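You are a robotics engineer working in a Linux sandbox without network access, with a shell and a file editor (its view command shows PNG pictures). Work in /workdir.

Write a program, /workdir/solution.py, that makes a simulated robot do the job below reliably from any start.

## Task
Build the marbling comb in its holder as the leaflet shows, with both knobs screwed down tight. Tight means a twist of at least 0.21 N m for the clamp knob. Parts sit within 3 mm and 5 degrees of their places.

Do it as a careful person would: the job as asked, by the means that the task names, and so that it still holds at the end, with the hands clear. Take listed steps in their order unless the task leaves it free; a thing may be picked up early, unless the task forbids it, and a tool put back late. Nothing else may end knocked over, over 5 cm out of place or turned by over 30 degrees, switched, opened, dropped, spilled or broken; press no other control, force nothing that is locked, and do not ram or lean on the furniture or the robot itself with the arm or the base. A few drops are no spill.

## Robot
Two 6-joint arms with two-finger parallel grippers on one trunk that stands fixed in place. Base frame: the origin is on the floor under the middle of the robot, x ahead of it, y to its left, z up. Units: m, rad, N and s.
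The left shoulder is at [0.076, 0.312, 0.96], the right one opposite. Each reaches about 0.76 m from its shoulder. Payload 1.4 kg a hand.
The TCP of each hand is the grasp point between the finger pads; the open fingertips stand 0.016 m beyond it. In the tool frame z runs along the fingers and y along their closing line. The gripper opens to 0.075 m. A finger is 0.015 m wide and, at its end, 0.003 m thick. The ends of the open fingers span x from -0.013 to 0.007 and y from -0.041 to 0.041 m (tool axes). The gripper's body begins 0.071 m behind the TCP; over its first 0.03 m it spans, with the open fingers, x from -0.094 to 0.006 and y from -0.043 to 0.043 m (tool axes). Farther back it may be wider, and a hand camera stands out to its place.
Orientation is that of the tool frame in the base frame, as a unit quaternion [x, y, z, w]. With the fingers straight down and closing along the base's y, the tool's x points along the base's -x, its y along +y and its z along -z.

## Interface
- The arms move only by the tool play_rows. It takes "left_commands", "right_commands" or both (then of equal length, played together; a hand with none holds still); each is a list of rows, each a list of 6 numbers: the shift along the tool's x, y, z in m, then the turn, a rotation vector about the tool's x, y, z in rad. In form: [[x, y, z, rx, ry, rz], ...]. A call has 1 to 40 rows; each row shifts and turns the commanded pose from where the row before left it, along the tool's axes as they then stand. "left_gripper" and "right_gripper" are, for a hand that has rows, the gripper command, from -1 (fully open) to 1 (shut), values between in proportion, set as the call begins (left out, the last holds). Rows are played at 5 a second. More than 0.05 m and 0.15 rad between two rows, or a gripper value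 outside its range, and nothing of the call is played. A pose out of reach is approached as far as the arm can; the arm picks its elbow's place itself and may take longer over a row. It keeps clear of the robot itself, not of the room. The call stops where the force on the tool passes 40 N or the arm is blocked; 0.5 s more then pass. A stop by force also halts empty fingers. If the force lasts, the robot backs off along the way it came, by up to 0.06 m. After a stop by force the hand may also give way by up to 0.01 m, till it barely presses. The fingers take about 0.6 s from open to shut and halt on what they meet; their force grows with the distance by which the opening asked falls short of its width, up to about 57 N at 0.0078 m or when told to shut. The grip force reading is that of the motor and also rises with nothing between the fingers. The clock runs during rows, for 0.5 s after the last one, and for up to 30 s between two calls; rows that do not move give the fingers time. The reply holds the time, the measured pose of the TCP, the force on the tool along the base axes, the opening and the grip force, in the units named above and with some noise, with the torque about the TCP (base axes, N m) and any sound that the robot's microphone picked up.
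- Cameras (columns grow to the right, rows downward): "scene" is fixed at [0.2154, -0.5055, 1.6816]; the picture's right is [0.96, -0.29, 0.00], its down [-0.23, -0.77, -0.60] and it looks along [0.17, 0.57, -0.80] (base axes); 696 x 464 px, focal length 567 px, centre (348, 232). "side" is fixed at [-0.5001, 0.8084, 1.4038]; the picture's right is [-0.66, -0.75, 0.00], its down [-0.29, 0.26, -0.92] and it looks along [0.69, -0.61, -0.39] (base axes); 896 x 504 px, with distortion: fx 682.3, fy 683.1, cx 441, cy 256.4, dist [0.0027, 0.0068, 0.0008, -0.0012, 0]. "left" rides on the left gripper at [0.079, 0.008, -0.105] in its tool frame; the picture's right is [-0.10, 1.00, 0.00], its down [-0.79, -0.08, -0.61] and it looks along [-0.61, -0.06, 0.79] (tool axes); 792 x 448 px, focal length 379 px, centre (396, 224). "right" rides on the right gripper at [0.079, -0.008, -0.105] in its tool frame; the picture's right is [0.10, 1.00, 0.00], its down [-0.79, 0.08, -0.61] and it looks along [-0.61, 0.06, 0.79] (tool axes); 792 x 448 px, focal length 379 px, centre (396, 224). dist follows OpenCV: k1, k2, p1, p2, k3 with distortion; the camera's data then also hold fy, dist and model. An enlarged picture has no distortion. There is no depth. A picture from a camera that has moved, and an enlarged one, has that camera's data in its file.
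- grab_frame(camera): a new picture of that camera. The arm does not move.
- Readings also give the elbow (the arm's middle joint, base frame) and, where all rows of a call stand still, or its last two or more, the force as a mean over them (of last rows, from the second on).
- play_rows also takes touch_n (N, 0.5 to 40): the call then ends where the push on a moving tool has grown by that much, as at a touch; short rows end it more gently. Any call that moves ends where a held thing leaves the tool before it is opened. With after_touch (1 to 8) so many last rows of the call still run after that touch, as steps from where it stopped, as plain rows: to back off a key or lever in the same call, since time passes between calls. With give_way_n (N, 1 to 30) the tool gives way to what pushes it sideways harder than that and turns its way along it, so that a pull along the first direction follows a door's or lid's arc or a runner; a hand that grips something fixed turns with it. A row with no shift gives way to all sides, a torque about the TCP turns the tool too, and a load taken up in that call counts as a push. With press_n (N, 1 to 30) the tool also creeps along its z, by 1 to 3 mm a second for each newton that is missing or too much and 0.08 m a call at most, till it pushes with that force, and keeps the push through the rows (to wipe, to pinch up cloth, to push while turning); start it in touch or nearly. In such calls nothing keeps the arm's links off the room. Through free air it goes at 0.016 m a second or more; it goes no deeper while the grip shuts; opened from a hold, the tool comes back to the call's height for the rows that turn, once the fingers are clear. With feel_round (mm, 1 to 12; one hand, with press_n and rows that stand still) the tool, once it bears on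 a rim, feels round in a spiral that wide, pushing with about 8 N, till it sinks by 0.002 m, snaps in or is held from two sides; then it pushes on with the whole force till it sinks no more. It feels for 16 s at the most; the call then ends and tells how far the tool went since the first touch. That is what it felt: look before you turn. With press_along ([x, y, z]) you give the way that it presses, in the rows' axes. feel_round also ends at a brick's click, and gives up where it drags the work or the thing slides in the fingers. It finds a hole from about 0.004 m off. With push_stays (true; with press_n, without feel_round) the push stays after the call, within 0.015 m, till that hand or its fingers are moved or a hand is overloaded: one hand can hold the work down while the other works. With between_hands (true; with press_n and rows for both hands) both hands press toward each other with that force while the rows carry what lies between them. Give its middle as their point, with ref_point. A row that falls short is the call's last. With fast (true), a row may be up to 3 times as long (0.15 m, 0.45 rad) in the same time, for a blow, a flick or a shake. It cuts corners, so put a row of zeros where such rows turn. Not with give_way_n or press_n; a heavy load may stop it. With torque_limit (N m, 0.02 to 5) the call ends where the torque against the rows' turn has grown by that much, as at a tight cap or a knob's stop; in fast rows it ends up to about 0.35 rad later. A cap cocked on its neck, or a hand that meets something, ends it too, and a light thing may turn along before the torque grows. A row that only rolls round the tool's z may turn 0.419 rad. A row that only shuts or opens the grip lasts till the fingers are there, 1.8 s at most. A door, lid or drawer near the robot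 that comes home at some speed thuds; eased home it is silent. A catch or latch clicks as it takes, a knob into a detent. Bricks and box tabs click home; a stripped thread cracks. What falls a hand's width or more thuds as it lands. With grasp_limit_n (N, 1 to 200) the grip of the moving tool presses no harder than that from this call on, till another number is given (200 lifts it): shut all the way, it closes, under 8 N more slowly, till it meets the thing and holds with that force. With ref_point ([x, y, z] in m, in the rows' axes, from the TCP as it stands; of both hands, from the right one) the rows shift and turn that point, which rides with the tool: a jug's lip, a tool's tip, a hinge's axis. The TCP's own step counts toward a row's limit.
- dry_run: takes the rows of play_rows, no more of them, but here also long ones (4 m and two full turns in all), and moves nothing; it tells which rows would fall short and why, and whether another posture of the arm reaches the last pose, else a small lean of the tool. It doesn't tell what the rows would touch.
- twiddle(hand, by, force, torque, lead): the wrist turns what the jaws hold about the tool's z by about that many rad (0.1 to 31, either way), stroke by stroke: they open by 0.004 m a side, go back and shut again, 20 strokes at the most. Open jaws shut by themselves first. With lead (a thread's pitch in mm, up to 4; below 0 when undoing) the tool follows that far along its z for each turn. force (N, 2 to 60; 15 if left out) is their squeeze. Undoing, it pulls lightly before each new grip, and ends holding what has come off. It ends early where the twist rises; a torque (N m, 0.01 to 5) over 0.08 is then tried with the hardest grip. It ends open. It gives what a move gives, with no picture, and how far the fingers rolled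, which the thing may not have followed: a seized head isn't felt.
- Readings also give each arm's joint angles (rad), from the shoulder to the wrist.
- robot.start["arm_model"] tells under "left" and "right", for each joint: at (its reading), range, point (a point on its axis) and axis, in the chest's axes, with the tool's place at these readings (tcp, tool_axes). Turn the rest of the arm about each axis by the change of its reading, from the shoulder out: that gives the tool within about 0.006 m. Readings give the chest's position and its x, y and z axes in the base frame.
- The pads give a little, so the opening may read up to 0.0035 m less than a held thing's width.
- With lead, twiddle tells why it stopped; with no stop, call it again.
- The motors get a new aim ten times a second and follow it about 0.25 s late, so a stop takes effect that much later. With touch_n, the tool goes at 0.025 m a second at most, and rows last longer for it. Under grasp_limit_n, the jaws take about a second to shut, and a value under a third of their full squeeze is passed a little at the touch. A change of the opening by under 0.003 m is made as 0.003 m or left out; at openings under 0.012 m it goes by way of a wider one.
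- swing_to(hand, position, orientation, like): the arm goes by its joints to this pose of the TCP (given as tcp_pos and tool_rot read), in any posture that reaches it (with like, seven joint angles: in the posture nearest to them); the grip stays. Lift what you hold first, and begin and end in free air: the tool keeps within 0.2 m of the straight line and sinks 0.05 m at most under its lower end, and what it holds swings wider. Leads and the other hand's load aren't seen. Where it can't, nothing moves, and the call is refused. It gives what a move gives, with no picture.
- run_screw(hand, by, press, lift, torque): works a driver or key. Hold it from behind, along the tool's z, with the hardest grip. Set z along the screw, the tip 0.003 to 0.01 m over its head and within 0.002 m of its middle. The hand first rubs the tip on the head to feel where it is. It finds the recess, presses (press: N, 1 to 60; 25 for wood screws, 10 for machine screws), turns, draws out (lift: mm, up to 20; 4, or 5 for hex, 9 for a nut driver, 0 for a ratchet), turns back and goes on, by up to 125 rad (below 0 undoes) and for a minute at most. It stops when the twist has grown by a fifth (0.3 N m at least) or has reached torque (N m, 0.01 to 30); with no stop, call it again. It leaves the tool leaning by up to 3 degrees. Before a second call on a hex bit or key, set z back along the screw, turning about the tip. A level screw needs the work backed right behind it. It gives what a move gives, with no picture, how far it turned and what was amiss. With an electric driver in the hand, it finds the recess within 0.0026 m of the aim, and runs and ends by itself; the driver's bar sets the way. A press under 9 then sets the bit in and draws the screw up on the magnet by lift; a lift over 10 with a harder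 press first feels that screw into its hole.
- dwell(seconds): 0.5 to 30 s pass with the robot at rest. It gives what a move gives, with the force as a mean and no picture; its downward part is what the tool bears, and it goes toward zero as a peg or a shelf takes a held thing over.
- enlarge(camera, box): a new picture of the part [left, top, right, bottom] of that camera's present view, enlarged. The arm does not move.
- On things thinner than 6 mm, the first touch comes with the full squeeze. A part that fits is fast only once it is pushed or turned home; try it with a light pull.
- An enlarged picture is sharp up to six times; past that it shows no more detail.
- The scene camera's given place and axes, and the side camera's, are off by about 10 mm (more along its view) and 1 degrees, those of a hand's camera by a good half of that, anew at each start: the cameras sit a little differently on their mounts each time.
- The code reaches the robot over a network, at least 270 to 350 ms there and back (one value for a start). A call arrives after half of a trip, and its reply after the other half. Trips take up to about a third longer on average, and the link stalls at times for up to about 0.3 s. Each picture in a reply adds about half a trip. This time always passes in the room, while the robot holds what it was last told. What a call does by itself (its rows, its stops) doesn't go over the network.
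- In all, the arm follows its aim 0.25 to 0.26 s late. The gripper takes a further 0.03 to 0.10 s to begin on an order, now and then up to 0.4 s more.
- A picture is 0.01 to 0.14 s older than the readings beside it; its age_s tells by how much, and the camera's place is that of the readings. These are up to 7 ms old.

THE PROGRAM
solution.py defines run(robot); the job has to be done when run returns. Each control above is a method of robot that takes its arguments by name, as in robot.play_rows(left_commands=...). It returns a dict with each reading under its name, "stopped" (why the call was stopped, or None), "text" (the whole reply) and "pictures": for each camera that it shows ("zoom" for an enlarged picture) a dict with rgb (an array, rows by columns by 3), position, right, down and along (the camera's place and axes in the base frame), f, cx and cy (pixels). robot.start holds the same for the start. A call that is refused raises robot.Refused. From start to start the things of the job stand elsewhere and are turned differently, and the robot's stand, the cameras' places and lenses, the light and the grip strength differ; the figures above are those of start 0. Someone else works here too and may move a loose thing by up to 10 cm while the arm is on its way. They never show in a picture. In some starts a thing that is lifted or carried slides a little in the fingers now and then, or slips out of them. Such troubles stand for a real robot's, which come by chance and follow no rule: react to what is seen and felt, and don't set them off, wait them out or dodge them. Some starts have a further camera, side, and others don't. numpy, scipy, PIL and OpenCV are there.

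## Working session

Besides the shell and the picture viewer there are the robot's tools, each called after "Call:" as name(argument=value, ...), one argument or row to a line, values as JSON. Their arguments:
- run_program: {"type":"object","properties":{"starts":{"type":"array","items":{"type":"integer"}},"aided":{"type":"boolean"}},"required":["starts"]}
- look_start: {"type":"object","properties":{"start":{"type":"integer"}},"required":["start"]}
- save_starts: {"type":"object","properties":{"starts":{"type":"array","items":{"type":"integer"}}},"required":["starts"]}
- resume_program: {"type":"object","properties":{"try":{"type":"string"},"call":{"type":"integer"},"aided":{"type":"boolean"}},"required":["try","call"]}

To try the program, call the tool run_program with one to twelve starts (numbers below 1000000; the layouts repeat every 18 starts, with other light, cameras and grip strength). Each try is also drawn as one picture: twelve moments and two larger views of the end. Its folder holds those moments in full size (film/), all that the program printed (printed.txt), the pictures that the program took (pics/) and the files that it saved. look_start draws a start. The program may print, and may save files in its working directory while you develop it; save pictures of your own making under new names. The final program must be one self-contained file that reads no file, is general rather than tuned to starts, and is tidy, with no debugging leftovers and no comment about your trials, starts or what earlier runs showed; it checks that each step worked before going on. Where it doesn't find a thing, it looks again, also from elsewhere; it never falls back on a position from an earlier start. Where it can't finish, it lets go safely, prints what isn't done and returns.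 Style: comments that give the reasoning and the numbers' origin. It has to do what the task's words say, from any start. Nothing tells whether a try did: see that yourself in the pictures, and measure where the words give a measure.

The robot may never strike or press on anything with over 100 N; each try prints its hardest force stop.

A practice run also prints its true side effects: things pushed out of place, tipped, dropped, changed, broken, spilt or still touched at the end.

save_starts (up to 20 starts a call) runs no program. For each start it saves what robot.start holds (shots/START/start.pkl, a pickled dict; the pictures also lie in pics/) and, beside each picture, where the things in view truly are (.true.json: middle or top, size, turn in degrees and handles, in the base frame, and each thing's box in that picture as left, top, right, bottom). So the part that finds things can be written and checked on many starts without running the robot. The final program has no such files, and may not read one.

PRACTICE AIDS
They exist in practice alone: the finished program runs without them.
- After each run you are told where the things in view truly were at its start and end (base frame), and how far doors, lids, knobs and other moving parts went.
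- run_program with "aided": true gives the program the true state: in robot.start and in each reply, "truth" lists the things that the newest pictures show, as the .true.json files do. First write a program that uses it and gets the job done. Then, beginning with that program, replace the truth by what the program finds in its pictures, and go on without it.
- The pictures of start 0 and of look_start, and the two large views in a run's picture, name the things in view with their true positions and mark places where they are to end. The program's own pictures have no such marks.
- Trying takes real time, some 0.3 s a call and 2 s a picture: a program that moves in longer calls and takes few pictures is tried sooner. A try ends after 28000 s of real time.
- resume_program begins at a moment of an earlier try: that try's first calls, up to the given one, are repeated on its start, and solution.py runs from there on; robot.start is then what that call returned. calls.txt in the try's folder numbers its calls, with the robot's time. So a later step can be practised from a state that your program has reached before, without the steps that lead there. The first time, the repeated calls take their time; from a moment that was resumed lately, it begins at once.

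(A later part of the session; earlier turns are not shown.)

```bash
cd /workdir && cat src/30_arm.py
```

```text
# ---------------------------------------------------------------- the arms
# Link sizes and joint ranges are those of robot.start["arm_model"]. The six angles used here are:
# bearing, lean of the upper arm, bend of the elbow, bend of the wrist, side swing and roll.

UPPER_ARM, FOREARM, WRIST_LINK = 0.264, 0.25224, 0.074
WRIST_TO_TCP = np.array([0.044, 0, 0.1663])
JOINT_LOW = np.array([-2.0, -1.5, 0.46, -1.27, -1.48, -2.02])  # the elbow is kept off its stretched, singular end
JOINT_HIGH = np.array([2.0, 2.0, 2.75, 1.74, 1.48, 2.02])


def arm_base(side):
    return np.array([0.06, 0.3 * SIDE[side], 0.96])


def forward(side, q):
    """The tool's pose at joint angles q."""
    leans = np.cumsum(q[..., 1:4], -1)
    out, up = (trig(leans) @ [UPPER_ARM, FOREARM, WRIST_LINK] for trig in (np.sin, np.cos))
    wrist = arm_base(side) + np.stack([(out + 0.02) * np.cos(q[..., 0]), (out + 0.02) * np.sin(q[..., 0]), up], -1)
    R = about(2, q[..., 0]) @ about(1, leans[..., 2]) @ about(0, -q[..., 4]) @ about(2, q[..., 5])
    return Pose(wrist + R @ WRIST_TO_TCP, R)


def inverse(side, pose):
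    """The joint angles for a tool pose; out of reach the elbow's bend comes out negative."""
    wrist = pose.p - pose.R @ WRIST_TO_TCP - arm_base(side)
    R = about(2, -bearing(wrist)) @ pose.R
    last = np.arctan2(R[..., 0, 2], R[..., 2, 2]) % (2 * np.pi)
    out = norm(wrist[..., :2]) - 0.02 - WRIST_LINK * np.sin(last)
    up = wrist[..., 2] - WRIST_LINK * np.cos(last)
    cosine = (out ** 2 + up ** 2 - UPPER_ARM ** 2 - FOREARM ** 2) / (2 * UPPER_ARM * FOREARM)
    bend = np.arccos(np.clip(cosine, -1, 1))
    lean = np.arctan2(out, up) - np.arctan2(FOREARM * np.sin(bend), UPPER_ARM + FOREARM * np.cos(bend))
    return np.stack([bearing(wrist), lean, bend + np.minimum(1 - cosine, 0), last - lean - bend,
                     np.arcsin(np.clip(R[..., 1, 2], -1, 1)), np.arctan2(R[..., 1, 0], R[..., 1, 1])], -1)


def nominal_mount(side):
    """The hand camera in the tool frame, as the robot gives it."""
    s = SIDE[side]
    axes = np.array([[-0.0975 * s, 0.9952, 0], [-0.7872, -0.0772 * s, -0.6119], [-0.609, -0.0596 * s, 0.791]])
    return Pose([0.0792, 0.0078 * s, -0.1047], turn(turn_vector(axes.T)))


# A finger's outline as its own camera sees it, in mm, with y counted outward from the pad.
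FINGER_OUTLINE = np.array([(-41.5, 0.6, -31.4), (-6.2, -0.4, 13.8), (6.2, -0.2, 15.3), (8.0, 1.8, 13.6),
                           (8.3, 6.4, -13.5), (9.1, 21.2, -51.3)])
# Slices through a finger: z, far x, near x and thickness.
FINGER_SLICES = np.array([(15.5, -6, 5, 2), (12, -8, 8, 2.5), (4, -14, 8, 4), (-14, -27, 8.5, 6.5), (-34, -44, 9, 14),
                          (-52, -68, 9, 21.5), (-68, -94, 9, 30)])
CAMERA_RADIUS, CAMERA_BEHIND = 21, 9  # mm: a ball round the camera, its middle this far behind the lens


def on_finger(points, finger, opening):
    return points * MM * [1, finger, 1] + [0, finger * opening / 2, 0]


def finger_cover(view, mount, opening):
    """The pixels that the hand's own fingers and their rail cover."""
    corners = [[(x, y, z) for x, y in ((far, 0), (near, 0), (near, thick))] for z, far, near, thick in FINGER_SLICES]
    corners.append([(-94, 0, -90), (9, 0, -90), (9, 30, -90)])
    pieces = [on_finger(np.array(a + b), s, opening) for s in (-1, 1) for a, b in zip(corners, corners[1:])]
    pieces.append(grid([8], (-60, 60), (-57, -90)) * MM)
    cover = np.zeros(view.covered.shape, np.uint8)
    for piece in pieces:
        pixels = view.project(view.pose @ mount.inv @ piece).clip(-9000, 9000)
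        cv2.fillConvexPoly(cover, cv2.convexHull(pixels.round().astype(np.int32)), 1)
    return cv2.dilate(cover, np.ones((5, 5), np.uint8)) > 0


def hand_distance(points, opening, camera):
    """No more than the distance of points (tool frame) from the hand, whose sizes are in mm here."""
    x, y, z = np.moveaxis(points / MM, -1, 0)
    y = np.abs(y)
    far, near, thick = (np.interp(-z, -FINGER_SLICES[:, 0], FINGER_SLICES[:, k]) for k in (1, 2, 3))
    out = y - opening / 2 / MM
    parts = [(0.8 * (far - x), x - near, -out, 0.92 * (out - thick), z - 15.5, -71 - z),  # the fingers
             (-94 - x, x - 9, y - 45, z + 68, -101 - z),  # their drive
             (np.hypot(x + 44, y) - 35, z + 101, -260 - z),  # the wrist
             (-x, x - 80, y - 18, z + 100, -140 - z),  # the camera's bracket
             (norm(points - camera) / MM - CAMERA_RADIUS,)]
    return functools.reduce(np.minimum, (functools.reduce(np.maximum, part) for part in parts)) * MM


def hand_corners(opening):
    """The points of the hand, camera aside, that can be its lowest."""
    slices = np.array([(x, y, z) for z, far, near, thick in FINGER_SLICES for x in (far, near) for y in (0, thick)])
    return np.vstack([on_finger(slices, s, opening) for s in (-1, 1)] + [grid((-94, 9), (-45, 45), (-68, -101)) * MM])


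# A hand as the other hand has to reckon with it: fingers, drive, wrist and camera.
HAND = Shape("hand", [box((-45, 9), (-40, 40), (-35, 16)), box((-94, 9), (-48, 48), (-101, -35)),
                      box((-82, -6), (-38, 38), (-260, -101)), box((9, 108), (-32, 32), (-140, -85))])
HAND.skin = HAND.skin[::5]


class Arm:
    """One arm. Poses are true poses in the base frame: the joints' offsets are put in and taken out here."""

    def __init__(self, robot, side):
        self.robot, self.side, self.base = robot, side, arm_base(side)
        self.offsets, self.mount, self.white = np.zeros(6), nominal_mount(side), None
        self.load = None  # the thing held, in the tool frame
        self.take(robot.start)
        self.aim = self.read  # the pose last commanded, as the motors would read it
        # The place given with a picture is about a millimetre off the motors' readings, by a steady shift.
        self.picture_shift = (View(robot.start["pictures"][side]).pose @ nominal_mount(side).inv).p - self.read.p

    def take(self, reply):
        self.reply = reply
        self.read = Pose(reply[self.side + "_tcp_pos"], Rotation.from_quat(reply[self.side + "_tool_rot"]).as_matrix())
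        self.opening = reply[self.side + "_opening"]
        self.force = np.array(reply.get(self.side + "_mean force", reply[self.side + "_ft_force"]))

    @property
    def pose(self):
        return forward(self.side, inverse(self.side, self.read) + self.offsets)

    def held(self, pose=None):
        """The thing in the hand, where it is now or would be with the tool at a pose."""
        return self.load.at((pose or self.pose) @ self.load.pose)

    def joints(self, pose):
        return inverse(self.side, pose) - self.offsets

    def leeway(self, pose):
        """How far, in rad, the nearest joint stays from its limit at a pose (negative: out of reach)."""
        q = self.joints(pose)
        return np.minimum(q - JOINT_LOW, JOINT_HIGH - q).min(-1)

    def play(self, aims, opening=None, hold=0, **options):
        """Plays one row for each aim; returns why it stopped early, if it did."""
        aims = list(aims)
        aims += [aims[-1] if aims else self.aim] * hold
        if opening is not None:
            options[self.side + "_gripper"] = float(np.clip(1 - opening / 0.0375, -1, 1))
        for first in range(0, len(aims), 40):
            rows = []
            for aim in aims[first:first + 40]:
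                step, self.aim = self.aim.inv @ aim, aim
                rows.append(np.r_[step.p, turn_vector(step.R)].tolist())
            self.take(self.robot.play_rows(**{self.side + "_commands": rows}, **options))
            lag = self.aim.minus(self.read)
            note("play", self.side, self.reply["clock"], len(rows), self.pose.p, (lag[:3] / MM).round(1), (lag[3:] / DEG).round(1), self.force, self.opening, self.reply["stopped"] or "")  # DEV
            if self.reply["stopped"] or norm(lag[:3]) > 0.02:
                self.aim = self.read  # the robot has dropped its old aim
                return self.reply["stopped"] or "fell short"
        return None

    def swing(self, *poses, pace=1.0, **options):
        """Goes through poses on straight lines in joint space, which stay within the joints' ranges."""
        q, aims = inverse(self.side, self.aim), []
        for pose in poses:
            goal = self.joints(pose)
            fine = forward(self.side, np.linspace(q, goal, 21))
            steps = np.abs(fine[1:].minus(fine[:-1]))
            rows = 20 * max(norm(steps[:, :3]).max() / 0.046, norm(steps[:, 3:]).max() / 0.14) / pace
            aims += list(forward(self.side, np.linspace(q, goal, int(rows) + 2)[1:]))
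            q = goal
        return self.play(aims, **options)

    def command(self, pose):
        """What the motors read when the tool is truly at a pose."""
        return forward(self.side, self.joints(pose))

    def line(self, aim, pace=1.0, **options):
        """Moves the aim on a straight line."""
        start, change = self.aim, aim.minus(self.aim)
        rows = int(max(norm(change[:3]) / 0.046, norm(change[3:]) / 0.14) / pace) + 1
        steps = np.linspace(0, 1, rows + 1)[1:, None] * change
        return self.play(start.turned(steps[:, 3:], start.p) + steps[:, :3], **options)

    def shift(self, change, **options):
        """Moves the tool by a vector, keeping the strain with which the soft joints now follow their aim."""
        return self.line(self.aim_for(self.pose + change), **options)

    def aim_for(self, pose):
        """The aim that takes the tool to a pose if each joint trails its aim as it does now."""
        trail = inverse(self.side, self.aim) - inverse(self.side, self.read)
        return forward(self.side, self.joints(pose) + trail)

    def settle(self, goal, point=(0, 0, 0), within=(0.6 * MM, 1.2 * MM), tries=6, **options):
        """Corrects the aim till a point of the tool is where the goal pose has it, `within` (level, in height)."""
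        for attempt in range(tries + 1):
            error = self.pose @ point - goal @ point
            note("settle", (error / MM).round(1), (self.pose.minus(goal)[3:] / DEG).round(1))  # DEV
            if norm(error[:2]) < within[0] and abs(error[2]) < within[1]:
                return True
            if attempt == tries or self.line(self.aim_for(goal), hold=2, **options):
                return False

    def foresee(self, opening=None):
        """A view that only tells where points would show in a picture taken now."""
        view = View(self.robot.start["pictures"][self.side], self.pose @ self.mount, self.white)
        view.covered = finger_cover(view, self.mount, self.opening if opening is None else opening)
        return view

    def look(self, at=None, width=None):
        """A picture from the hand's camera; enlarged to `width` metres round the point `at`, if given."""
        if at is None:
            picture = self.robot.grab_frame(camera=self.side)["pictures"][self.side]
        else:
            whole = self.foresee()
            half = np.array([1, 0.565]) * np.clip(whole.f * width / 2 / norm(at - whole.pose.p), 66, 390)
            middle = np.clip(whole.project(at), half, whole.size - half)
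            box_ = np.r_[middle - half, middle + half].tolist()
            picture = self.robot.enlarge(camera=self.side, box=box_)["pictures"]["zoom"]
        view = View(picture, white=None if at is None else self.white)
        read = view.pose @ nominal_mount(self.side).inv + -self.picture_shift
        note("look", self.side, (read.minus(self.read)[:3] / MM).round(2), (read.minus(self.read)[3:] / DEG).round(2))  # DEV
        self.read = read  # the arm creeps on for a second after a move, and this reading is the newer one
        view.side, view.angles, view.opening = self.side, inverse(self.side, read), self.opening
        self.place(view)
        keep_view(view, self.mount)  # DEV
        return view

    def place(self, view):
        """Gives a view its camera's pose by the present calibration."""
        view.pose = forward(self.side, view.angles + self.offsets) @ self.mount
        view.covered = finger_cover(view, self.mount, view.opening)

    def find_mount(self, views):
        """Finds where the camera truly sits from the open fingers' outline, dark against what lies behind."""
        wires = [Wire(on_finger(FINGER_OUTLINE, s, self.opening)[::s], 1.5 * MM) for s in (-1, 1)]
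        fingers = Thing(Shape("fingers", wires), Pose())
        for view in views:
            view.pose, view.covered = nominal_mount(self.side), np.zeros_like(view.covered)
        points, tangents = (v[::3] for v in outline(views[0], fingers))
        along = unit(views[0].project(points + 1e-4 * tangents) - views[0].project(points))
        outward = 3 * np.c_[along[:, 1], -along[:, 0]]

        def contrast(shifts):
            pixels = views[0].project(points + shifts[:, None])
            steps = [view.sample("tint", pixels + outward) - view.sample("tint", pixels - outward) for view in views]
            return np.clip(np.array(steps)[..., 2], -0.3, 0.3).mean((0, 2))

        shift, _ = anneal(contrast, [15 * MM] * 3, 1000)
        fit = track(views, fingers.at(Pose(shift)), [5 * MM] * 3 + [0.2 * DEG] * 3, (4, 3, 2))
        if fit.share > 0.85:
            self.mount = fit.pose.inv @ nominal_mount(self.side)
        for view in views:
            self.place(view)
        note("mount", self.side, fit.share, (self.mount.minus(nominal_mount(self.side)) / [MM, MM, MM, DEG, DEG, DEG]).round(2))  # DEV
        return fit.share > 0.85


class Calibration:
    """The holder's pose and both arms' offsets, fitted to all pictures of the holder so far.

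    The motors' readings are degrees off, but by offsets that stay put: with them the tool is known to
    under a millimetre. The unknowns are the holder (x, y, z, yaw) and, for each arm, six joint offsets
    and a small shift of the camera and turn round the TCP, of which the fingers' outline tells little.
    """

    USUAL = np.r_[0.6, 0, 0.811, 0, np.zeros(24)]
    SPREAD = np.r_[0.045, 0.045, 0.004, 0.04, np.tile([0.03, 0.012, 0.012, 0.05, 0.04, 0.04] + [0.0002] * 3 + [0.005] * 3, 2)]
    NOISE = np.diag([0.6 * MM] * 3 + [0.12 * DEG] * 3) ** 2  # what the joints' play leaves unexplained

    def __init__(self, arms):
        self.arms, self.x, self.covariance = arms, self.USUAL.copy(), np.diag(self.SPREAD ** 2)
        self.mounts, self.sightings = {}, {side: [] for side in arms}
        self.holder = level(self.x[:3])

    def unknowns(self, side, x):
        own = x[4:16] if side == "left" else x[16:]
        return own[:6], self.mounts[side].turned(own[9:], np.zeros(3)) + own[6:9]

    def add(self, view, fit):
        """Takes in one sighting of the holder, tracked round the camera's place."""
        whiten = np.linalg.cholesky(np.linalg.inv(4 * np.linalg.inv(fit.information) + self.NOISE)).T
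        camera, sightings = fit.pose.inv @ view.pose, self.sightings[view.side]
        sightings.append((view.angles, camera.p, camera.R, whiten))
        del sightings[8:-30]  # the first, widely spread ones and the latest
        stacks = {side: [np.array(v) for v in zip(*seen)] for side, seen in self.sightings.items() if seen}

        def residuals(x):
            parts = [(x - self.USUAL) / self.SPREAD]
            for side, (angles, p, R, whiten) in stacks.items():
                offsets, mount = self.unknowns(side, x)
                error = (level(x[:3], x[3]) @ Pose(p, R)).minus(forward(side, angles + offsets) @ mount)
                parts.append((whiten @ error[..., None]).ravel())
            return np.concatenate(parts)

        self.x, self.covariance = gauss_newton(residuals, self.x, 4 if len(sightings) < 6 else 1)
        self.holder = level(self.x[:3], self.x[3])
        for side in stacks:
            self.arms[side].offsets, self.arms[side].mount = self.unknowns(side, self.x)

    def doubt(self, view):
        """A root of the covariance with which the holder's pose round this view's camera is foreseen."""
        self.mounts.setdefault(view.side, self.arms[view.side].mount)

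        def camera(x):
            offsets, mount = self.unknowns(view.side, x)
            seen = self.holder @ level(x[:3], x[3]).inv @ forward(view.side, view.angles + offsets) @ mount
            return seen.minus(view.pose)

        J = jacobian(camera, self.x)
        return np.linalg.cholesky(J @ self.covariance @ J.T + 4 * self.NOISE)

    def sight(self, view, tries=4):
        """Finds the empty holder in a view from an arm that is not yet well known, and learns from it."""
        for _ in range(tries):
            if self.sightings[view.side] and len(outline(view, Thing(HOLDER, self.holder))[0]) < 250:
                break
            fit = locate([view], Thing(HOLDER, self.holder), self.doubt(view), pivot=view.pose.p, tries=0)
            note("sight", view.side, 0, round(fit.share, 2), fit.count)  # DEV
            if fit.share > 0.86 and fit.count > 250:
                self.add(view, fit)
                return True
        return False
```

```bash
cd /workdir && cat src/40_bench.py
```

```text
# ---------------------------------------------------------------- the bench

def spot(side, x, y, z, heading, tilt, roll=0):
    """A tool pose given for the left arm, in m and degrees (heading: toward the middle); mirrored for the right."""
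    s = SIDE[side]
    return Pose([x, s * y, z], hand_turn(-s * heading * DEG, tilt * DEG) @ about(2, s * roll * DEG))


def resting(height, lean, count, period=2 * np.pi):
    """Poses over the base frame's origin, at `count` bearings."""
    return [Pose(height * UP, about(2, k * period / count) @ about(1, lean * DEG)) for k in range(count)]


# How each part usually rests, with its origin's height over the table. A peg leans on its head and tip.
RESTS = {THICK: resting(59.5 * MM, 0, 1), THIN: resting(59.5 * MM, 0, 1), PEG: resting(7.5 * MM, 82, 24),
         KNOB: resting(12 * MM, 0, 2, np.pi / 4), BLOCK: resting(26 * MM, 0, 45, np.pi),
         CORK: resting(19 * MM, 0, 90, np.pi)}


class Bench:
    """What stands on the table, how it is found and how a hand gets past it."""

    def __init__(self, robot):
        self.arms = {side: Arm(robot, side) for side in SIDE}
        self.calibration = Calibration(self.arms)
        self.loose, self.fitted, self.leaflet = [], [], None
        self.at_work = set()  # the arms that are not parked at their sides

    @property
    def holder(self):
        return Thing(HOLDER, self.calibration.holder)

    @property
    def table(self):
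        return self.holder.pose.p[2] - BAR_HEIGHT

    def leaflet_at(self, x, y):
        return Thing(LEAFLET, self.holder.pose @ Pose([x, y, 3 * MM - BAR_HEIGHT], about(1, LEAFLET_LEAN)))

    def things(self, without=()):
        """All that is known. Until the leaflet is found, it is taken to stand all along the holder's back."""
        leaflets = [self.leaflet] if self.leaflet else [self.leaflet_at(0.04, y) for y in (-0.18, 0.18)]
        return [thing for thing in [self.holder] + leaflets + self.fitted + self.loose if thing not in without]

    def other(self, arm):
        return self.arms["left" if arm.side == "right" else "right"]

    def obstacles(self, arm, without=()):
        other = self.other(arm)
        hand = [Thing(HAND, other.pose)] + [other.held() for _ in [other.load] if other.load]
        return self.things(without) + hand * (other in self.at_work and arm in self.at_work)

    # ------------------------------------------------------------ keeping clear

    def clearance(self, arm, poses, opening, without=(), load=None, floor=0.0):
        """For a stack of tool poses: how far the hand, and a load in it, stay from the table and all things."""
        camera = arm.mount @ (-CAMERA_BEHIND * MM * UP)
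        lowest = np.minimum((poses @ hand_corners(opening))[..., 2].min(-1), (poses @ camera)[..., 2] - CAMERA_RADIUS * MM)
        gaps, things = lowest - self.table + floor, self.obstacles(arm, without)
        cloud = np.vstack([thing.pose @ thing.shape.skin for thing in things])
        middles = poses @ np.array([0, 0, -0.08])
        cloud = cloud[np.all((cloud > middles.min(0) - 0.18) & (cloud < middles.max(0) + 0.18), 1)]
        for k in np.flatnonzero(gaps > 0):
            near = cloud[(cloud[:, 2] > lowest[k] - 0.04) & (norm(cloud - middles[k]) < 0.16)]
            gaps[k] = hand_distance(poses[k].inv @ near, opening, camera).min(initial=min(gaps[k], 0.04))
        if load:
            points = poses @ (load.pose @ load.shape.skin[::len(load.shape.skin) // 150 + 1])
            gaps = np.minimum(gaps, points[..., 2].min(-1) - self.table)
            for thing in things:
                gaps = np.minimum(gaps, thing.distance(points).min(-1))
        return gaps

    def route(self, arm, start, goal, opening, without=(), load=None):
        """Poses to swing through from start to goal, raised as far as need be; None if there is no clear way."""
        raising = np.array([0, -1, 0, 1, 0, 0])  # lifts the whole arm and keeps the tool's tilt
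        first, last = arm.joints(start), arm.joints(goal)
        for up, down in sorted(grid(*[(0, 0.08, 0.17, 0.3, 0.45)] * 2), key=sum):
            corners = np.array([first, first + up * raising, last + down * raising, last])
            corners[1:3] = corners[1:3].clip(JOINT_LOW, JOINT_HIGH)
            legs = [np.linspace(a, b, int(np.abs(b - a).max() / 0.035) + 2) for a, b in zip(corners, corners[1:])]
            poses = forward(arm.side, np.vstack(legs) + arm.offsets)
            gaps = self.clearance(arm, poses, opening, without, load)
            # The arm cuts corners by up to a centimetre at speed, but less so near a move's ends.
            near_ends = [gaps[k] - 2 * MM + 0.25 * norm(poses.p - poses.p[k]) for k in (0, -1)]
            if np.all(gaps >= np.minimum(15 * MM, np.minimum(*near_ends))):
                return [forward(arm.side, q + arm.offsets) for q in corners[1:][[up > 0, down > 0, True]]]
        return None

    def go(self, arm, goal, opening=None, without=(), **options):
        """Takes a hand through free air to a pose."""
        if arm.leeway(goal) < 0:
            raise Trouble("a pose is out of reach")
        if arm not in self.at_work:  # unless both were set to work, one hand waits at its side
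            for other in list(self.at_work):
                self.park(other)
            self.at_work.add(arm)
        way = self.route(arm, arm.pose, goal, max(arm.opening, opening or 0), without, arm.load)
        if way is None:
            raise Trouble("no clear way for the " + arm.side + " hand")
        stopped = arm.swing(*way, opening=opening, **options)
        if stopped:
            raise Trouble(f"the {arm.side} hand stopped on its way: {stopped}")

    def park(self, arm):
        self.go(arm, spot(arm.side, 0.28, 0.43, 0.98, 10, 12), hold=1)
        self.at_work.remove(arm)

    # ------------------------------------------------------------ looking round

    def vantages(self, arm, points, count=500):
        """Random free poses of a hand, and how well its camera sees each of the points from there (0 to 1)."""
        x, y, z, heading, tilt, roll = RANDOM.uniform([0.22, -0.05, 0.9, -60, -10, -40], [0.66, 0.52, 1.03, 100, 50, 40], (8 * count, 6)).T
        s = SIDE[arm.side]
        poses = Pose(np.c_[x, s * y, z], hand_turn(-s * heading * DEG, tilt * DEG) @ about(2, roll * DEG))
        poses = poses[arm.leeway(poses) > 0.2][:count]
        poses = poses[self.clearance(arm, poses, 0.0, floor=-0.09) > 0.03]  # over whatever may stand unknown
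        probe, values = arm.foresee(0.0), []
        for pose in poses:
            probe.pose = pose @ arm.mount
            seen = probe.shows(probe.project(points), 20)
            for thing in (self.holder, self.leaflet or self.leaflet_at(0.15, 0)):
                seen[seen] = ~thing.hides(probe.pose.p, points[seen], 4 * MM)
            values.append(seen * np.minimum(1, (0.32 / norm(points - probe.pose.p)) ** 2))
        return poses, np.array(values)

    def viewpoint(self, arm, points, opening, near=None, without=()):
        """A free pose from which a hand's camera sees the points well: from close by, and from near a given pose."""
        count, middle, probe = 1500, points.mean(0), arm.foresee(opening)
        aside = 200 if arm.load else 60  # a thing in the hand takes up the middle of the picture
        heading, tilt, roll, column, row, distance = RANDOM.uniform([-1.4, 0, -0.7, 396 - aside, 70, 0.15],
                                                                    [1.4, 1.1, 0.7, 396 + aside, 150, 0.36], (count, 6)).T
        R = hand_turn(bearing(middle - arm.base) + heading, tilt) @ about(2, roll)
        sight = unit(np.c_[np.c_[column, row] - probe.centre, np.full(count, probe.f)]) * distance[:, None]
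        poses = Pose(middle - (R @ (arm.mount @ sight)[..., None])[..., 0], R)
        steep = unit((poses @ arm.mount).p - middle)[:, 2]
        worth = np.minimum(1, 0.19 / distance) * np.clip(steep / 0.45, 0.01, 1)
        if near is not None:
            worth = worth / (1 + 0.4 * norm(poses.minus(near)[:, 3:]))
        order = np.argsort(-worth)
        order = order[arm.leeway(poses[order]) > 0.15][:250]
        order = order[self.clearance(arm, poses[order], opening, load=arm.load) > 0.015]
        screens, best, best_worth = self.obstacles(arm, without), None, 0.0
        for k in order:
            if worth[k] < best_worth:
                break
            probe.pose = poses[k] @ arm.mount
            seen = probe.shows(probe.project(points), 10)
            for thing in screens + [arm.held(poses[k]) for _ in [arm.load] if arm.load]:
                seen[seen] = ~thing.hides(probe.pose.p, points[seen], MM)
            if worth[k] * seen.mean() ** 2 > best_worth:
                best, best_worth = poses[k], worth[k] * seen.mean() ** 2
        if best is None:
            raise Trouble(f"the {arm.side} camera has no view of its work")
        return best

    def sweep(self, arm, count, near=None):
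        """Yields views that show the arm's half of the table, or the place `near`, from different sides."""
        points = grid(np.arange(0.3, 0.79, 0.03), SIDE[arm.side] * np.arange(-0.09, 0.53, 0.03), [self.table + 0.01])
        points = points[self.holder.distance(points) > 0.005]
        wanted = np.ones(len(points)) if near is None else np.exp(-(norm(points - near) / 0.15) ** 2)
        poses, values = self.vantages(arm, points)
        wanted = wanted / (values.mean(0) + 0.03) ** 0.5  # nooks that few poses show count the more
        for _ in range(count):
            best = (values * wanted).sum(1).argmax()
            wanted = wanted * np.exp(-values[best])
            values[norm(poses.p - poses.p[best]) < 0.09] *= 0.3
            self.go(arm, poses[best], 0.0, hold=1)
            yield arm.look()

    def survey(self):
        """Calibrates both arms on the holder and returns views of the whole table."""
        views = []
        for arm in self.arms.values():
            self.park(arm)
        for side, arm in self.arms.items():
            for x in (0.27, 0.32, 0.37):
                if x > 0.27:  # something dark lay behind the fingers
                    self.go(arm, spot(side, x, 0.45, 0.95, -20, 12), hold=1)
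                views.append(arm.look())
                arm.white = views[-1].white
                if arm.find_mount(views[-1:]):
                    break
            else:
                raise Trouble(f"the {side} camera does not show its fingers")
            for pose in self.sighting_poses(arm):
                if arm.leeway(pose) > 0.1:
                    self.go(arm, pose, 0.0, hold=1)
                    views.append(arm.look())
                    self.calibration.sight(views[-1])
            if len(self.calibration.sightings[side]) < 3:
                raise Trouble(f"the {side} camera does not find the holder")
            for view in self.sweep(arm, 4):
                views.append(view)
                self.calibration.sight(view, 1)
        for view in views:
            self.arms[view.side].place(view)
        return views

    def sighting_poses(self, arm):
        """Postures that tell the six joints' offsets apart. The first ones are safe with the holder unknown."""
        yield spot(arm.side, 0.42, 0.10, 1.0, 10, 24)
        yield spot(arm.side, 0.31, 0.10, 0.96, 12, 35, -30)
        if not self.calibration.sightings[arm.side]:
            yield spot(arm.side, 0.36, 0.28, 0.97, 20, 35)
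        if self.calibration.sightings[arm.side]:
            x, y, _ = self.holder.pose.p * [1, SIDE[arm.side], 1]
            yield spot(arm.side, x - 0.08, y + 0.12, 0.92, 10, 45)
            yield spot(arm.side, x - 0.12, y + 0.22, 0.92, 62, 33, 35)
            yield spot(arm.side, x - 0.12, y + 0.37, 0.93, 34, 45)

    # ------------------------------------------------------------ finding things

    def scan(self, views):
        screens = [self.holder.pose @ HOLDER.solids[k].skin() for k in (0, -1, -2)]  # the bar and its two posts
        return Scan(views, screens + [self.leaflet.pose @ LEAFLET.skin])

    def candidates(self, scan, shape, taken=()):
        """Yields (score, thing) for the places where a part may be, best first, fitted to the views' edges."""
        rests = [rest + self.table * UP for rest in RESTS[shape]]
        small = len(shape.skin) < 500
        for score, thing in scan.search(shape, rests, 0.08 if small else 0.3, taken):
            spread = [3 * MM, 3 * MM, 1.5 * MM, DEG, DEG, 12 * DEG] if small else [4 * MM, 4 * MM, 2 * MM, 0.5 * DEG, 0.5 * DEG, 2 * DEG]
            fit = track(scan.views, thing, spread, (3, 2) if small else (8, 5, 3, 2), [self.holder], thing.pose.p)
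            note("candidate", shape.name, round(score, 2), round(fit.share, 2), fit.count, (self.holder.pose.inv @ fit.pose.p / MM).round(), round(fit.pose.yaw / DEG))  # DEV
            yield score, thing.at(fit.pose)

    def find_things(self, views):
        """Fills in all that stands on the table from the survey's views."""
        spread = [0.022, 0.06, 0.5 * MM, 0.001, 0.001, 0.08]
        fits = [locate(views, self.leaflet_at(0.11, 0), spread, [self.holder], tries=0) for _ in range(2)]
        self.leaflet = Thing(LEAFLET, max(fits, key=lambda fit: fit.count).pose)
        scan = self.scan(views)
        for shape, count in ((CORK, 2), (BLOCK, 2), (THICK, 6), (THIN, 7), (PEG, 2), (KNOB, 2)):
            taken = list(self.loose) if shape is BLOCK else []
            self.loose += [thing for _, thing in itertools.islice(self.candidates(scan, shape, taken), count)]
            if shape is CORK:
                self.tell_strips(views)

    def tell_strips(self, views):
        """Of the two strips, the cork is the speckled one (about three times as grainy). The rack lies under it."""
        def grain(strip):
            points, values = strip.pose @ (grid((-15, 15), np.arange(-160, 161, 2), [0]) * MM), [[0.01]]
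            for view in views:
                pixels = view.project(points)
                step = 1.5 * unit(view.project(points + MM * strip.pose.R[:, 1]) - pixels)
                before, here, after = (view.sample("tint", pixels + k * step)[:, 2] for k in (-1, 0, 1))
                sharp = view.shows(pixels, 5) & (norm(points - view.pose.p) < 0.33) & (view.sample("wood", pixels) > 0.3)
                values.append(np.abs(before + after - 2 * here)[sharp])
            return np.median(np.concatenate(values))

        if len(self.loose) < 2:
            raise Trouble("the cork strip and the clamp bar are not in sight")
        strips, self.loose = sorted(self.loose, key=grain, reverse=True), []
        for strip, shape, thickness in zip(strips, (CORK, CLAMP), (CORK_THICKNESS, CLAMP_THICKNESS)):
            guess = level(np.r_[strip.pose.p[:2], self.table + (RACK_HEIGHT + thickness) * MM], wrap(strip.pose.yaw, np.pi))
            fit = track(views, Thing(shape, guess), [2 * MM, 2 * MM, MM, 0.5 * DEG, 0.5 * DEG, DEG], (6, 4, 3, 2), [self.holder], guess.p)
            self.loose.append(Thing(shape, fit.pose))
        cork = self.loose[0].pose
        self.loose.append(Thing(RACK, level(np.r_[cork.p[:2], self.table], cork.yaw) @ Pose([-38 * MM, 0, 0])))
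```

```bash
cd /workdir && cat src/50_pins.py dev/e8.py dev/sv.py dev/fake.py dev/t26.py
```

```text
# ---------------------------------------------------------------- pins and pegs

HEAD_IN_HAND = np.array([0, 0, 7 * MM])  # near the fingertips, so that they end only 3 mm under the head
TILTS, TURNS = np.arange(25, 72.6, 2.5) * DEG, np.arange(-80, 81, 10) * DEG
RELEASE = 11 * MM  # a pin is let go this far above its seat, where the fingers are well clear of the bar
GRIP = 20


def seat(hole, height=0.0):
    """Where the middle of a head is, in the bar's frame, when it is `height` short of resting on a hole."""
    return np.array(hole) * MM + (HEAD / 2 * MM + height) * UP


def head_grip(tilt):
    """An upright pin in the frame of a tilted tool."""
    return Pose(HEAD_IN_HAND, np.swapaxes(hand_turn(0, tilt), -1, -2))


def in_own_axes(pose, spread):
    """A spread (three shifts in mm, three turns in degrees) along a pose's own axes."""
    return np.kron(np.eye(2), pose.R) * np.maximum(spread, 0.01) * np.repeat([MM, DEG], 3)


class Work(Bench):
    def rate(self, arm, poses, opening, lift, without=(), load=None):
        """How good tool poses are to come down to from `lift` above: 0 to 1, or below 0 if there is no room or reach."""
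        leeway = np.minimum(arm.leeway(poses), arm.leeway(poses + lift * UP))
        score = np.minimum(leeway / 0.25, 1)
        for height in (0, lift / 3, lift):
            good = score > 0
            if good.any():
                gaps = self.clearance(arm, poses[good] + height * UP, opening, without, load)
                score[good] = np.minimum(score[good], (gaps - 1.5 * MM) / (3 * MM))
        return score

    def rate_upright(self, arm, head, opening, lift, without=(), grips=head_grip(TILTS)):
        """For each grip on an upright head at a point: its best rating and the heading that gives it."""
        headings = bearing(head - arm.base) + TURNS
        poses = level(head, headings) @ grips.inv[:, None]
        score = self.rate(arm, poses, opening, lift, without)
        score -= 0.1 * TURNS ** 2 * (score > 0.25)
        return score.max(1), headings[score.argmax(1)]

    def approach(self, arm, pose, lift, opening, point, without=()):
        """Comes down to a pose from above and settles the given point of the tool there."""
        self.go(arm, pose + lift * UP, opening, without, hold=1)
        arm.line(arm.aim_for(pose), pace=0.3, hold=2)
        arm.settle(pose, point, (0.8 * MM, 1.2 * MM), 4)

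    def inspect(self, arm, thing, near, opening):
        """Finds a small thing anew in an enlarged picture."""
        points = thing.pose @ thing.shape.patches[0][1]
        self.go(arm, self.viewpoint(arm, points, opening, near, [thing]), opening, hold=2)
        view = arm.look(thing.pose.p - 0.01 * thing.pose.R[:, 2], 0.11)
        fit = locate([view], thing, in_own_axes(thing.pose, [2, 2, 0.7, 1.5, 1.5, 0]), self.things([thing]))
        colour = colour_match(view, fit.pose, thing.shape.patches[:1])
        note("inspect", thing.shape.name, round(fit.share, 2), fit.count, round(colour, 2), (fit.pose.minus(thing.pose) / UNITS).round(1))  # DEV
        keep(view, thing.at(fit.pose))  # DEV
        if fit.share < 0.65 or colour < 0.3:
            raise Trouble(f"a {thing.shape.name} is not where it was")
        thing.pose = fit.pose

    def plan_upright(self, arm, pin, hole):
        """The rating, tilt and heading with which a hand best takes a standing pin that is to go into a hole."""
        at_pin, headings = self.rate_upright(arm, pin.pose.p, 2 * pin.shape.head + 0.014, 0.04, [pin])
        at_hole, _ = self.rate_upright(arm, self.holder.pose @ seat(hole, RELEASE), 0.021, 0.045)
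        score = np.minimum(at_pin, at_hole)
        best = np.argmax(score - 0.6 * (TILTS - 45 * DEG) ** 2 * (score > 0.2))  # at 45 degrees the camera sees most
        return score[best], TILTS[best], headings[best]

    def take_upright(self, arm, pin, tilt, heading):
        def grasp():
            return level(pin.pose.p, heading) @ head_grip(tilt).inv

        opening = 2 * pin.shape.head + 0.014
        self.inspect(arm, pin, grasp(), opening)
        self.approach(arm, grasp(), 0.025, opening, HEAD_IN_HAND)
        arm.play([], 0.0, hold=3, grasp_limit_n=GRIP)
        if abs(arm.opening - 2 * pin.shape.head + 1.5 * MM) > 2.5 * MM:
            raise Trouble(f"the fingers missed a {pin.shape.name}")
        self.loose.remove(pin)
        arm.load = pin.at(head_grip(tilt))
        arm.shift(0.045 * UP, pace=0.3)

    def sight_pin(self, arm, bar):
        """Measures the held pin and the bar under it in one picture. Returns the bar's pose."""
        tip = arm.load.shape.tip
        view = arm.look(arm.held().pose @ (0.6 * tip), 0.15)
        held = arm.held()
        fit = locate([view], held, in_own_axes(held.pose, [1.3, 0.8, 1.3, 0.8, 2.5, 0]), by_colour=False)
        note("in hand", round(fit.share, 2), fit.count, (turn_vector((held.pose.inv @ fit.pose).R) / DEG).round(1), "tip", ((held.pose.inv @ fit.pose @ tip - tip) / MM).round(1))  # DEV
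        if fit.share < 0.75:
            keep(view, held.at(fit.pose))  # DEV
            raise Trouble(f"the {held.shape.name} is not in the hand")
        arm.load.pose, held.pose = arm.pose.inv @ fit.pose, fit.pose
        under = held.pose @ tip
        fit = locate([view], Thing(BAR, bar), [1.2 * MM] * 3 + [0.2 * DEG] * 3, [held] + self.fitted, under, tries=5)
        note("bar", round(fit.share, 2), fit.count, ((fit.pose @ (bar.inv @ under) - under) / MM).round(1), (fit.pose.minus(bar)[3:] / DEG).round(1))  # DEV
        keep(view, held, Thing(BAR, fit.pose))  # DEV
        return fit.pose if fit.share > 0.65 else bar

    def insert(self, arm, hole):
        """Sets the held pin or peg into a hole of the bar."""
        pin, bar = arm.load, self.holder.pose
        length = norm(pin.shape.tip) - HEAD / 2 * MM
        score, heading = self.rate_upright(arm, bar @ seat(hole, RELEASE), 0.021, length - 5 * MM, grips=pin.pose[None])

        def tool(height):
            return bar @ level(seat(hole, height), heading[0] - bar.yaw) @ pin.pose.inv

        def tip():
            return bar.inv @ arm.held().pose @ pin.shape.tip - np.array(hole) * MM

        self.go(arm, tool(length + 8 * MM), hold=2)
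        for _ in range(4):
            bar = self.sight_pin(arm, bar)
            for _ in range(3):
                arm.settle(tool(length + 2.5 * MM), pin.pose @ pin.shape.tip, (0.5 * MM, 1.5 * MM), 5)
                bar = self.sight_pin(arm, bar)
                note("off", (tip() / MM).round(1))  # DEV
                if norm(tip()[:2]) < 0.7 * MM:
                    break
            arm.line(arm.aim_for(tool(length - 8 * MM)), pace=0.07, hold=1)
            note("in", (tip() / MM).round(1))  # DEV
            if tip()[2] < -4.5 * MM:
                break
            arm.line(arm.command(tool(length + 6 * MM)), pace=0.2, hold=2)
        else:
            raise Trouble(f"a {pin.shape.name} does not enter its hole")
        arm.line(arm.aim_for(tool(RELEASE)), pace=0.15, hold=1)
        note("down", (tip() / MM).round(1))  # DEV
        arm.play([], 2 * pin.shape.head + 0.009, hold=3)
        arm.load = None
        arm.shift(0.022 * UP, pace=0.4, hold=1)
        placed = pin.at(bar @ Pose(seat(hole)))
        self.fitted.append(placed)
        view = arm.look(placed.pose.p, 0.1)
        fit = locate([view], placed, [0.7 * MM, 0.7 * MM, 3 * MM, 0.5 * DEG, 0.5 * DEG, 1e-4], self.things([placed]), tries=3)
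        note("seated", round(fit.share, 2), fit.count, (fit.pose.minus(placed.pose) / UNITS).round(1))  # DEV
        keep(view, placed.at(fit.pose))  # DEV

def run(robot):
    _ONLINE[0]=True
    b=Work(robot); views=b.survey(); b.find_things(views); H=b.holder.pose
    done=0
    for shape,holes in ((THICK,THICK_HOLES),(THIN,THIN_HOLES)):
        pins=sorted([t for t in b.loose if t.shape is shape],key=lambda t:t.pose.p[1])
        pairs=sorted(zip(pins,holes),key=lambda ph:((ph[0].pose.p[1]>H.p[1])==(shape is THICK),abs(ph[1][1])))
        for pin,hole in pairs:
            arm=b.arms['left' if pin.pose.p[1]>H.p[1] else 'right']
            score,tilt,h0=b.plan_upright(arm,pin,hole); note('PLAN',shape.name,hole,round(score,2),tilt/DEG,round(h0/DEG))
            if score<0: continue
            try:
                b.take_upright(arm,pin,tilt,h0); b.insert(arm,hole); done+=1
            except Trouble as t:
                print(done,t); note('TROUBLE',t); return
    print(done)
from common import *
from sol import *
def mkview(rgb,pose,f=379.3,cx=396,cy=224,white=None):
    return View(dict(rgb=rgb,f=f,cx=cx,cy=cy,right=[1,0,0],down=[0,1,0],along=[0,0,1],position=[0,0,0]),pose,white)
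def survey(s):
    d=pickle.load(open(glob.glob(f'/workdir/runs/00[89]_start{s}/survey.pkl')[0],'rb')); V=[]
    for r in d['views']:
        v=mkview(r['rgb'],Pose(r['p'],r['R'])); v.covered=np.unpackbits(r['covered']).reshape(448,792)>0; v.side=r['side']; V.append(v)
    return level(d['x'][:3],d['x'][3]),V
def top(V,z,x0=0.25,x1=0.85,y0=-0.55,y1=0.55,res=0.002):
    xs=np.arange(x1,x0,-res); ys=np.arange(y1,y0,-res); X=grid(xs,ys,[z]); C=[]; W=[]
    for v in V:
        uv=v.project(X); ok=v.shows(uv); c=v.sample('rgb',uv)/v.white*190; d=X-v.pose.p
        C.append(c); W.append(ok*(np.abs(d[:,2])/norm(d))**8/norm(d)**2)
    C=np.array(C); W=np.array(W); W=(W/(W.max(0)+1e-12))**6
    return np.clip((C*W[...,None]).sum(0)/(W.sum(0)[:,None]+1e-9),0,255).astype(np.uint8).reshape(len(xs),len(ys),3)
def dots(v,things,scale=1,others=(),im=None):
    im=cv2.resize(np.clip((v.rgb/255.)**.75*255,0,255).astype(np.uint8),None,fx=scale,fy=scale,interpolation=cv2.INTER_CUBIC) if im is None else im
    for t in things:
        P,T=outline(v,t,others)
        for uv in v.project(t.pose@P): cv2.circle(im,tuple(int(round(x)) for x in ((uv+0.5)*scale-0.5)*8),5,(0,255,0),-1,cv2.LINE_AA,3)
    return im
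def crop(v,things,X,w,size=(390,300)):
    k=size[0]/(v.f*w/norm(X-v.pose.p)); c=v.project(X); M=np.array([[k,0,size[0]/2-k*c[0]],[0,k,size[1]/2-k*c[1]]])
    im=cv2.warpAffine(np.clip((v.rgb/255.)**.7*255,0,255).astype(np.uint8),M,size,flags=cv2.INTER_CUBIC)
    for t in things:
        P,T=outline(v,t)
        for uv in v.project(t.pose@P): cv2.circle(im,tuple(int(round(x)) for x in (M@np.r_[uv,1])*8),6,(0,255,0),-1,cv2.LINE_AA,3)
    return im
def zooms(path):
    d=pickle.load(open(path,'rb')); V=[]
    for r in d['views']:
        v=mkview(r['rgb'],Pose(r['p'],r['R']),r['f'],*(r['c']+.5),white=r['white']); h,w=r['rgb'].shape[:2]; v.covered=np.unpackbits(r['covered'])[:h*w].reshape(h,w)>0; v.side=r['side']; V.append(v)
    return level(d['x'][:3],d['x'][3]),V
def shapefit(views,make,x0,sig,pose,spread,reaches=(10,6,4,3,3),others=(),free=0.0006):
    """make(x)->solids ; joint fit of shape, pose and a small per-view image shift"""
    x=np.array(x0,float); n=len(x); sig=np.array(sig,float); spread=np.array(spread,float); y=np.zeros(6); sh=np.zeros((len(views),2))
    def P(y): return pose.turned(y[3:],pose.p)+y[:3]
    for reach in reaches:
        th=Thing(Shape('',make(x)),P(y)); rows=[]
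        for k,v in enumerate(views):
            eye=th.pose.inv@v.pose.p; sl=max(1,v.f/379/2.5)
            def pts(x): return [np.concatenate(c) for c in zip(*[e for s in make(x) for e in s.edges(eye)])]
            p,t=pts(x); W=th.pose@p; seen=v.shows(v.project(W),3)&~th.hides(v.pose.p,W,-0.3*MM)
            for o in others: seen&=~o.hides(v.pose.p,W)
            if seen.sum()<10: continue
            c0=v.centre.copy(); v.centre=c0+sh[k]
            nrm,pl,st=find_edges(v,W[seen],t[seen]@th.pose.R.T,reach*sl); f0=(v.project(W[seen])*nrm).sum(1); J=np.zeros((seen.sum(),n+6+2*len(views)))
            for i in range(n):
                for e in (1e-4,-1e-4):
                    q=pts(x+e*np.eye(n)[i])[0]
                    if len(q)==len(p): J[:,i]=((v.project(th.pose@q[seen])*nrm).sum(1)-f0)/e; break
            for i in range(6): J[:,n+i]=((v.project(P(y+1e-6*np.eye(6)[i])@p[seen])*nrm).sum(1)-f0)/1e-6
            J[:,n+6+2*k:n+8+2*k]=nrm; v.centre=c0
            rows.append((J/sl,(pl-f0[:,None])/sl,st))
        J,G,S=map(np.concatenate,zip(*rows)); d=np.zeros(J.shape[1])
        s=np.r_[sig,spread,np.repeat([free*v.f/norm(v.pose.p-pose.p) for v in views],2)]; cur=np.r_[x-x0,y,sh.ravel()]
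        for it in range(1,8):
            w_=max(.8,reach*.6**it); g=G-(J@d)[:,None]; W=np.minimum(S/12,1)/(1+(g/w_)**2)**2; pk=np.arange(len(g)),W.argmax(1)
            A=J.T*W[pk]/w_**2; d+=np.linalg.solve(A@J+np.diag(s**-2.),A@g[pk]-(cur+d)/s**2)
        x+=d[:n]; y+=d[n:n+6]; sh+=d[n+6:].reshape(-1,2)
    print('share',round(np.mean((np.abs(g[pk])<1.2)&(S[pk]>0)),2),'x',x.round(2),'p',P(y).p,'rot',(turn_vector(P(y).R)/DEG).round(1))
    return Thing(Shape('',make(x)),P(y)),sh
def replay(run):
    """all hand views of a run, as recorded (pose by the calibration of that moment)"""
    recs=pickle.load(open(run+'/views.pkl','rb')); fs=[f for f in sorted(glob.glob(run+'/pics/*.png'),key=lambda f:int(f.split('/')[-1].split('_')[0])) if not f.split('/')[-1].startswith('000') and 'scene' not in f and 'side' not in f]
    assert len(fs)>=len(recs),(len(fs),len(recs))
    class L:
        def __len__(s): return len(recs)
        def __getitem__(s,i):
            r=recs[i]; v=View(load_pic(fs[i]),Pose(r['p'],r['R']),r['white']); v.side,v.angles,v.opening=r['side'],r['angles'],r['opening']
            v.mount=Pose(*r['mount']) if 'mount' in r else nominal_mount(v.side)
            v.covered=finger_cover(v,v.mount,v.opening); return v
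    return L()
class _R: start=load_start(0)
def bench(layout):
    """a Bench as after the survey of that layout, and its views"""
    path=sorted(glob.glob(f'/workdir/runs/01[1-3]_start{layout+18}/survey.pkl'))[-1]; H,V=zooms(path); d=pickle.load(open(path,'rb'))
    b=Bench(_R); b.calibration.holder=H
    for h,(o,p,R,w) in d['arms'].items(): a=b.arms[h]; a.offsets,a.mount,a.white=o,Pose(p,R),w
    b.x=d['x']; return b,V
LAYOUTS=[k for k in range(18) if glob.glob(f'/workdir/runs/01[1-3]_start{k+18}/survey.pkl')]
def work(layout):
    """a Work with the things found (cached), and the survey's views"""
    b,V=bench(layout); b.__class__=Work; S={x.name:x for x in (THICK,THIN,PEG,KNOB,CORK,CLAMP,BLOCK,RACK,LEAFLET)}
    T=[Thing(S[n],Pose(p,R)) for n,p,R in pickle.load(open(f'/workdir/v/things{layout}.pkl','rb'))]
    b.loose,b.leaflet=T[:-1],T[-1]; return b,V
SHAPES={x.name:x for x in list(globals().values()) if isinstance(x,Shape)}
def sheet(run,picks=None,n=3,out='/workdir/v/k.png',scale=.8,over=True):
    """the kept views of a run with their fitted things drawn in"""
    if not run.startswith('/'): run=glob.glob(f'/workdir/runs/{run.replace("_","_start")}')[0]
    K=pickle.load(open(run+'/kept.pkl','rb')); L=replay(run); ims=[]
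    K=K if picks is None else K[picks] if isinstance(picks,slice) else [k for k in K if k[0] in picks]
    for i,ts in K:
        v=L[i]; T=[Thing(SHAPES[a],Pose(p,R)) for a,p,R in ts if a in SHAPES]
        im=dots(v,T if over else [],scale*792/v.size[0])[::-1,::-1].copy(); cv2.putText(im,str(i),(5,20),0,.7,(255,0,255),2); ims.append(im)
    montage(ims,n,out); return [k[0] for k in K]
def kept(run,i):
    run=glob.glob(f'/workdir/runs/{run.replace("_","_start")}')[0]; K=pickle.load(open(run+'/kept.pkl','rb'))
    return replay(run)[i],[Thing(SHAPES[a],Pose(p,R)) for j,ts in K if j==i for a,p,R in ts]
"""a kinematic stand-in for the robot, to catch errors before a real try"""
from sv import *
class Fake:
    Refused=RuntimeError
    def __init__(s,start=0):
        s.start=load_start(start); s.r=dict(s.start); s.r['stopped']=None; s.T={h:Pose(s.r[h+'_tcp_pos'],Rotation.from_quat(s.r[h+'_tool_rot']).as_matrix()) for h in SIDE}; s.log=[]
    def play_rows(s,**k):
        for h in SIDE:
            for row in k.get(h+'_commands',()):
                assert norm(np.array(row[:3]))<=.05*(3 if k.get('fast') else 1) and norm(np.array(row[3:]))<=.15*(3 if k.get('fast') else 1),row
                s.T[h]=s.T[h]@Pose(row[:3],turn(row[3:])); s.r['clock']+=.2
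            if h+'_gripper' in k: s.r[h+'_opening']=(1-k[h+'_gripper'])*.0375
            s.r[h+'_tcp_pos']=s.T[h].p; s.r[h+'_tool_rot']=Rotation.from_matrix(s.T[h].R.copy()).as_quat()
        s.r['clock']+=.85; return dict(s.r)
    def grab_frame(s,camera):
        C=s.T[camera]@nominal_mount(camera); p=dict(s.start['pictures'][camera]); p.update(position=C.p,right=C.R[:,0],down=C.R[:,1],along=C.R[:,2]); s.log.append((camera,s.T[camera])); return dict(pictures={camera:p})
from sv import *
import sys,time
for s in map(int,sys.argv[1:]):
    b,V=work(s); t0=time.time(); H=b.holder.pose; out=f'{s}'
    for shape,holes in ((THICK,THICK_HOLES),(THIN,THIN_HOLES)):
        pins=sorted([t for t in b.loose if t.shape is shape],key=lambda t:t.pose.p[1]); out+=' |'
        for pin,hole in zip(pins,holes):
            arm=b.arms['left' if pin.pose.p[1]>H.p[1] else 'right']; m,t,h=b.plan_upright(arm,pin,hole); out+=f' {m:.1f}@{t/DEG:.0f}'
            g=level(pin.pose.p,h)@head_grip(t).inv; P=b.viewpoint(arm,pin.pose@pin.shape.patches[0][1],.026,g,[pin]); out+=f'/{norm((P@arm.mount).p-pin.pose.p):.2f}'
            b.loose.remove(pin); b.fitted.append(pin.at(H@level(seat(hole))))
    print(out,round(time.time()-t0))
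```

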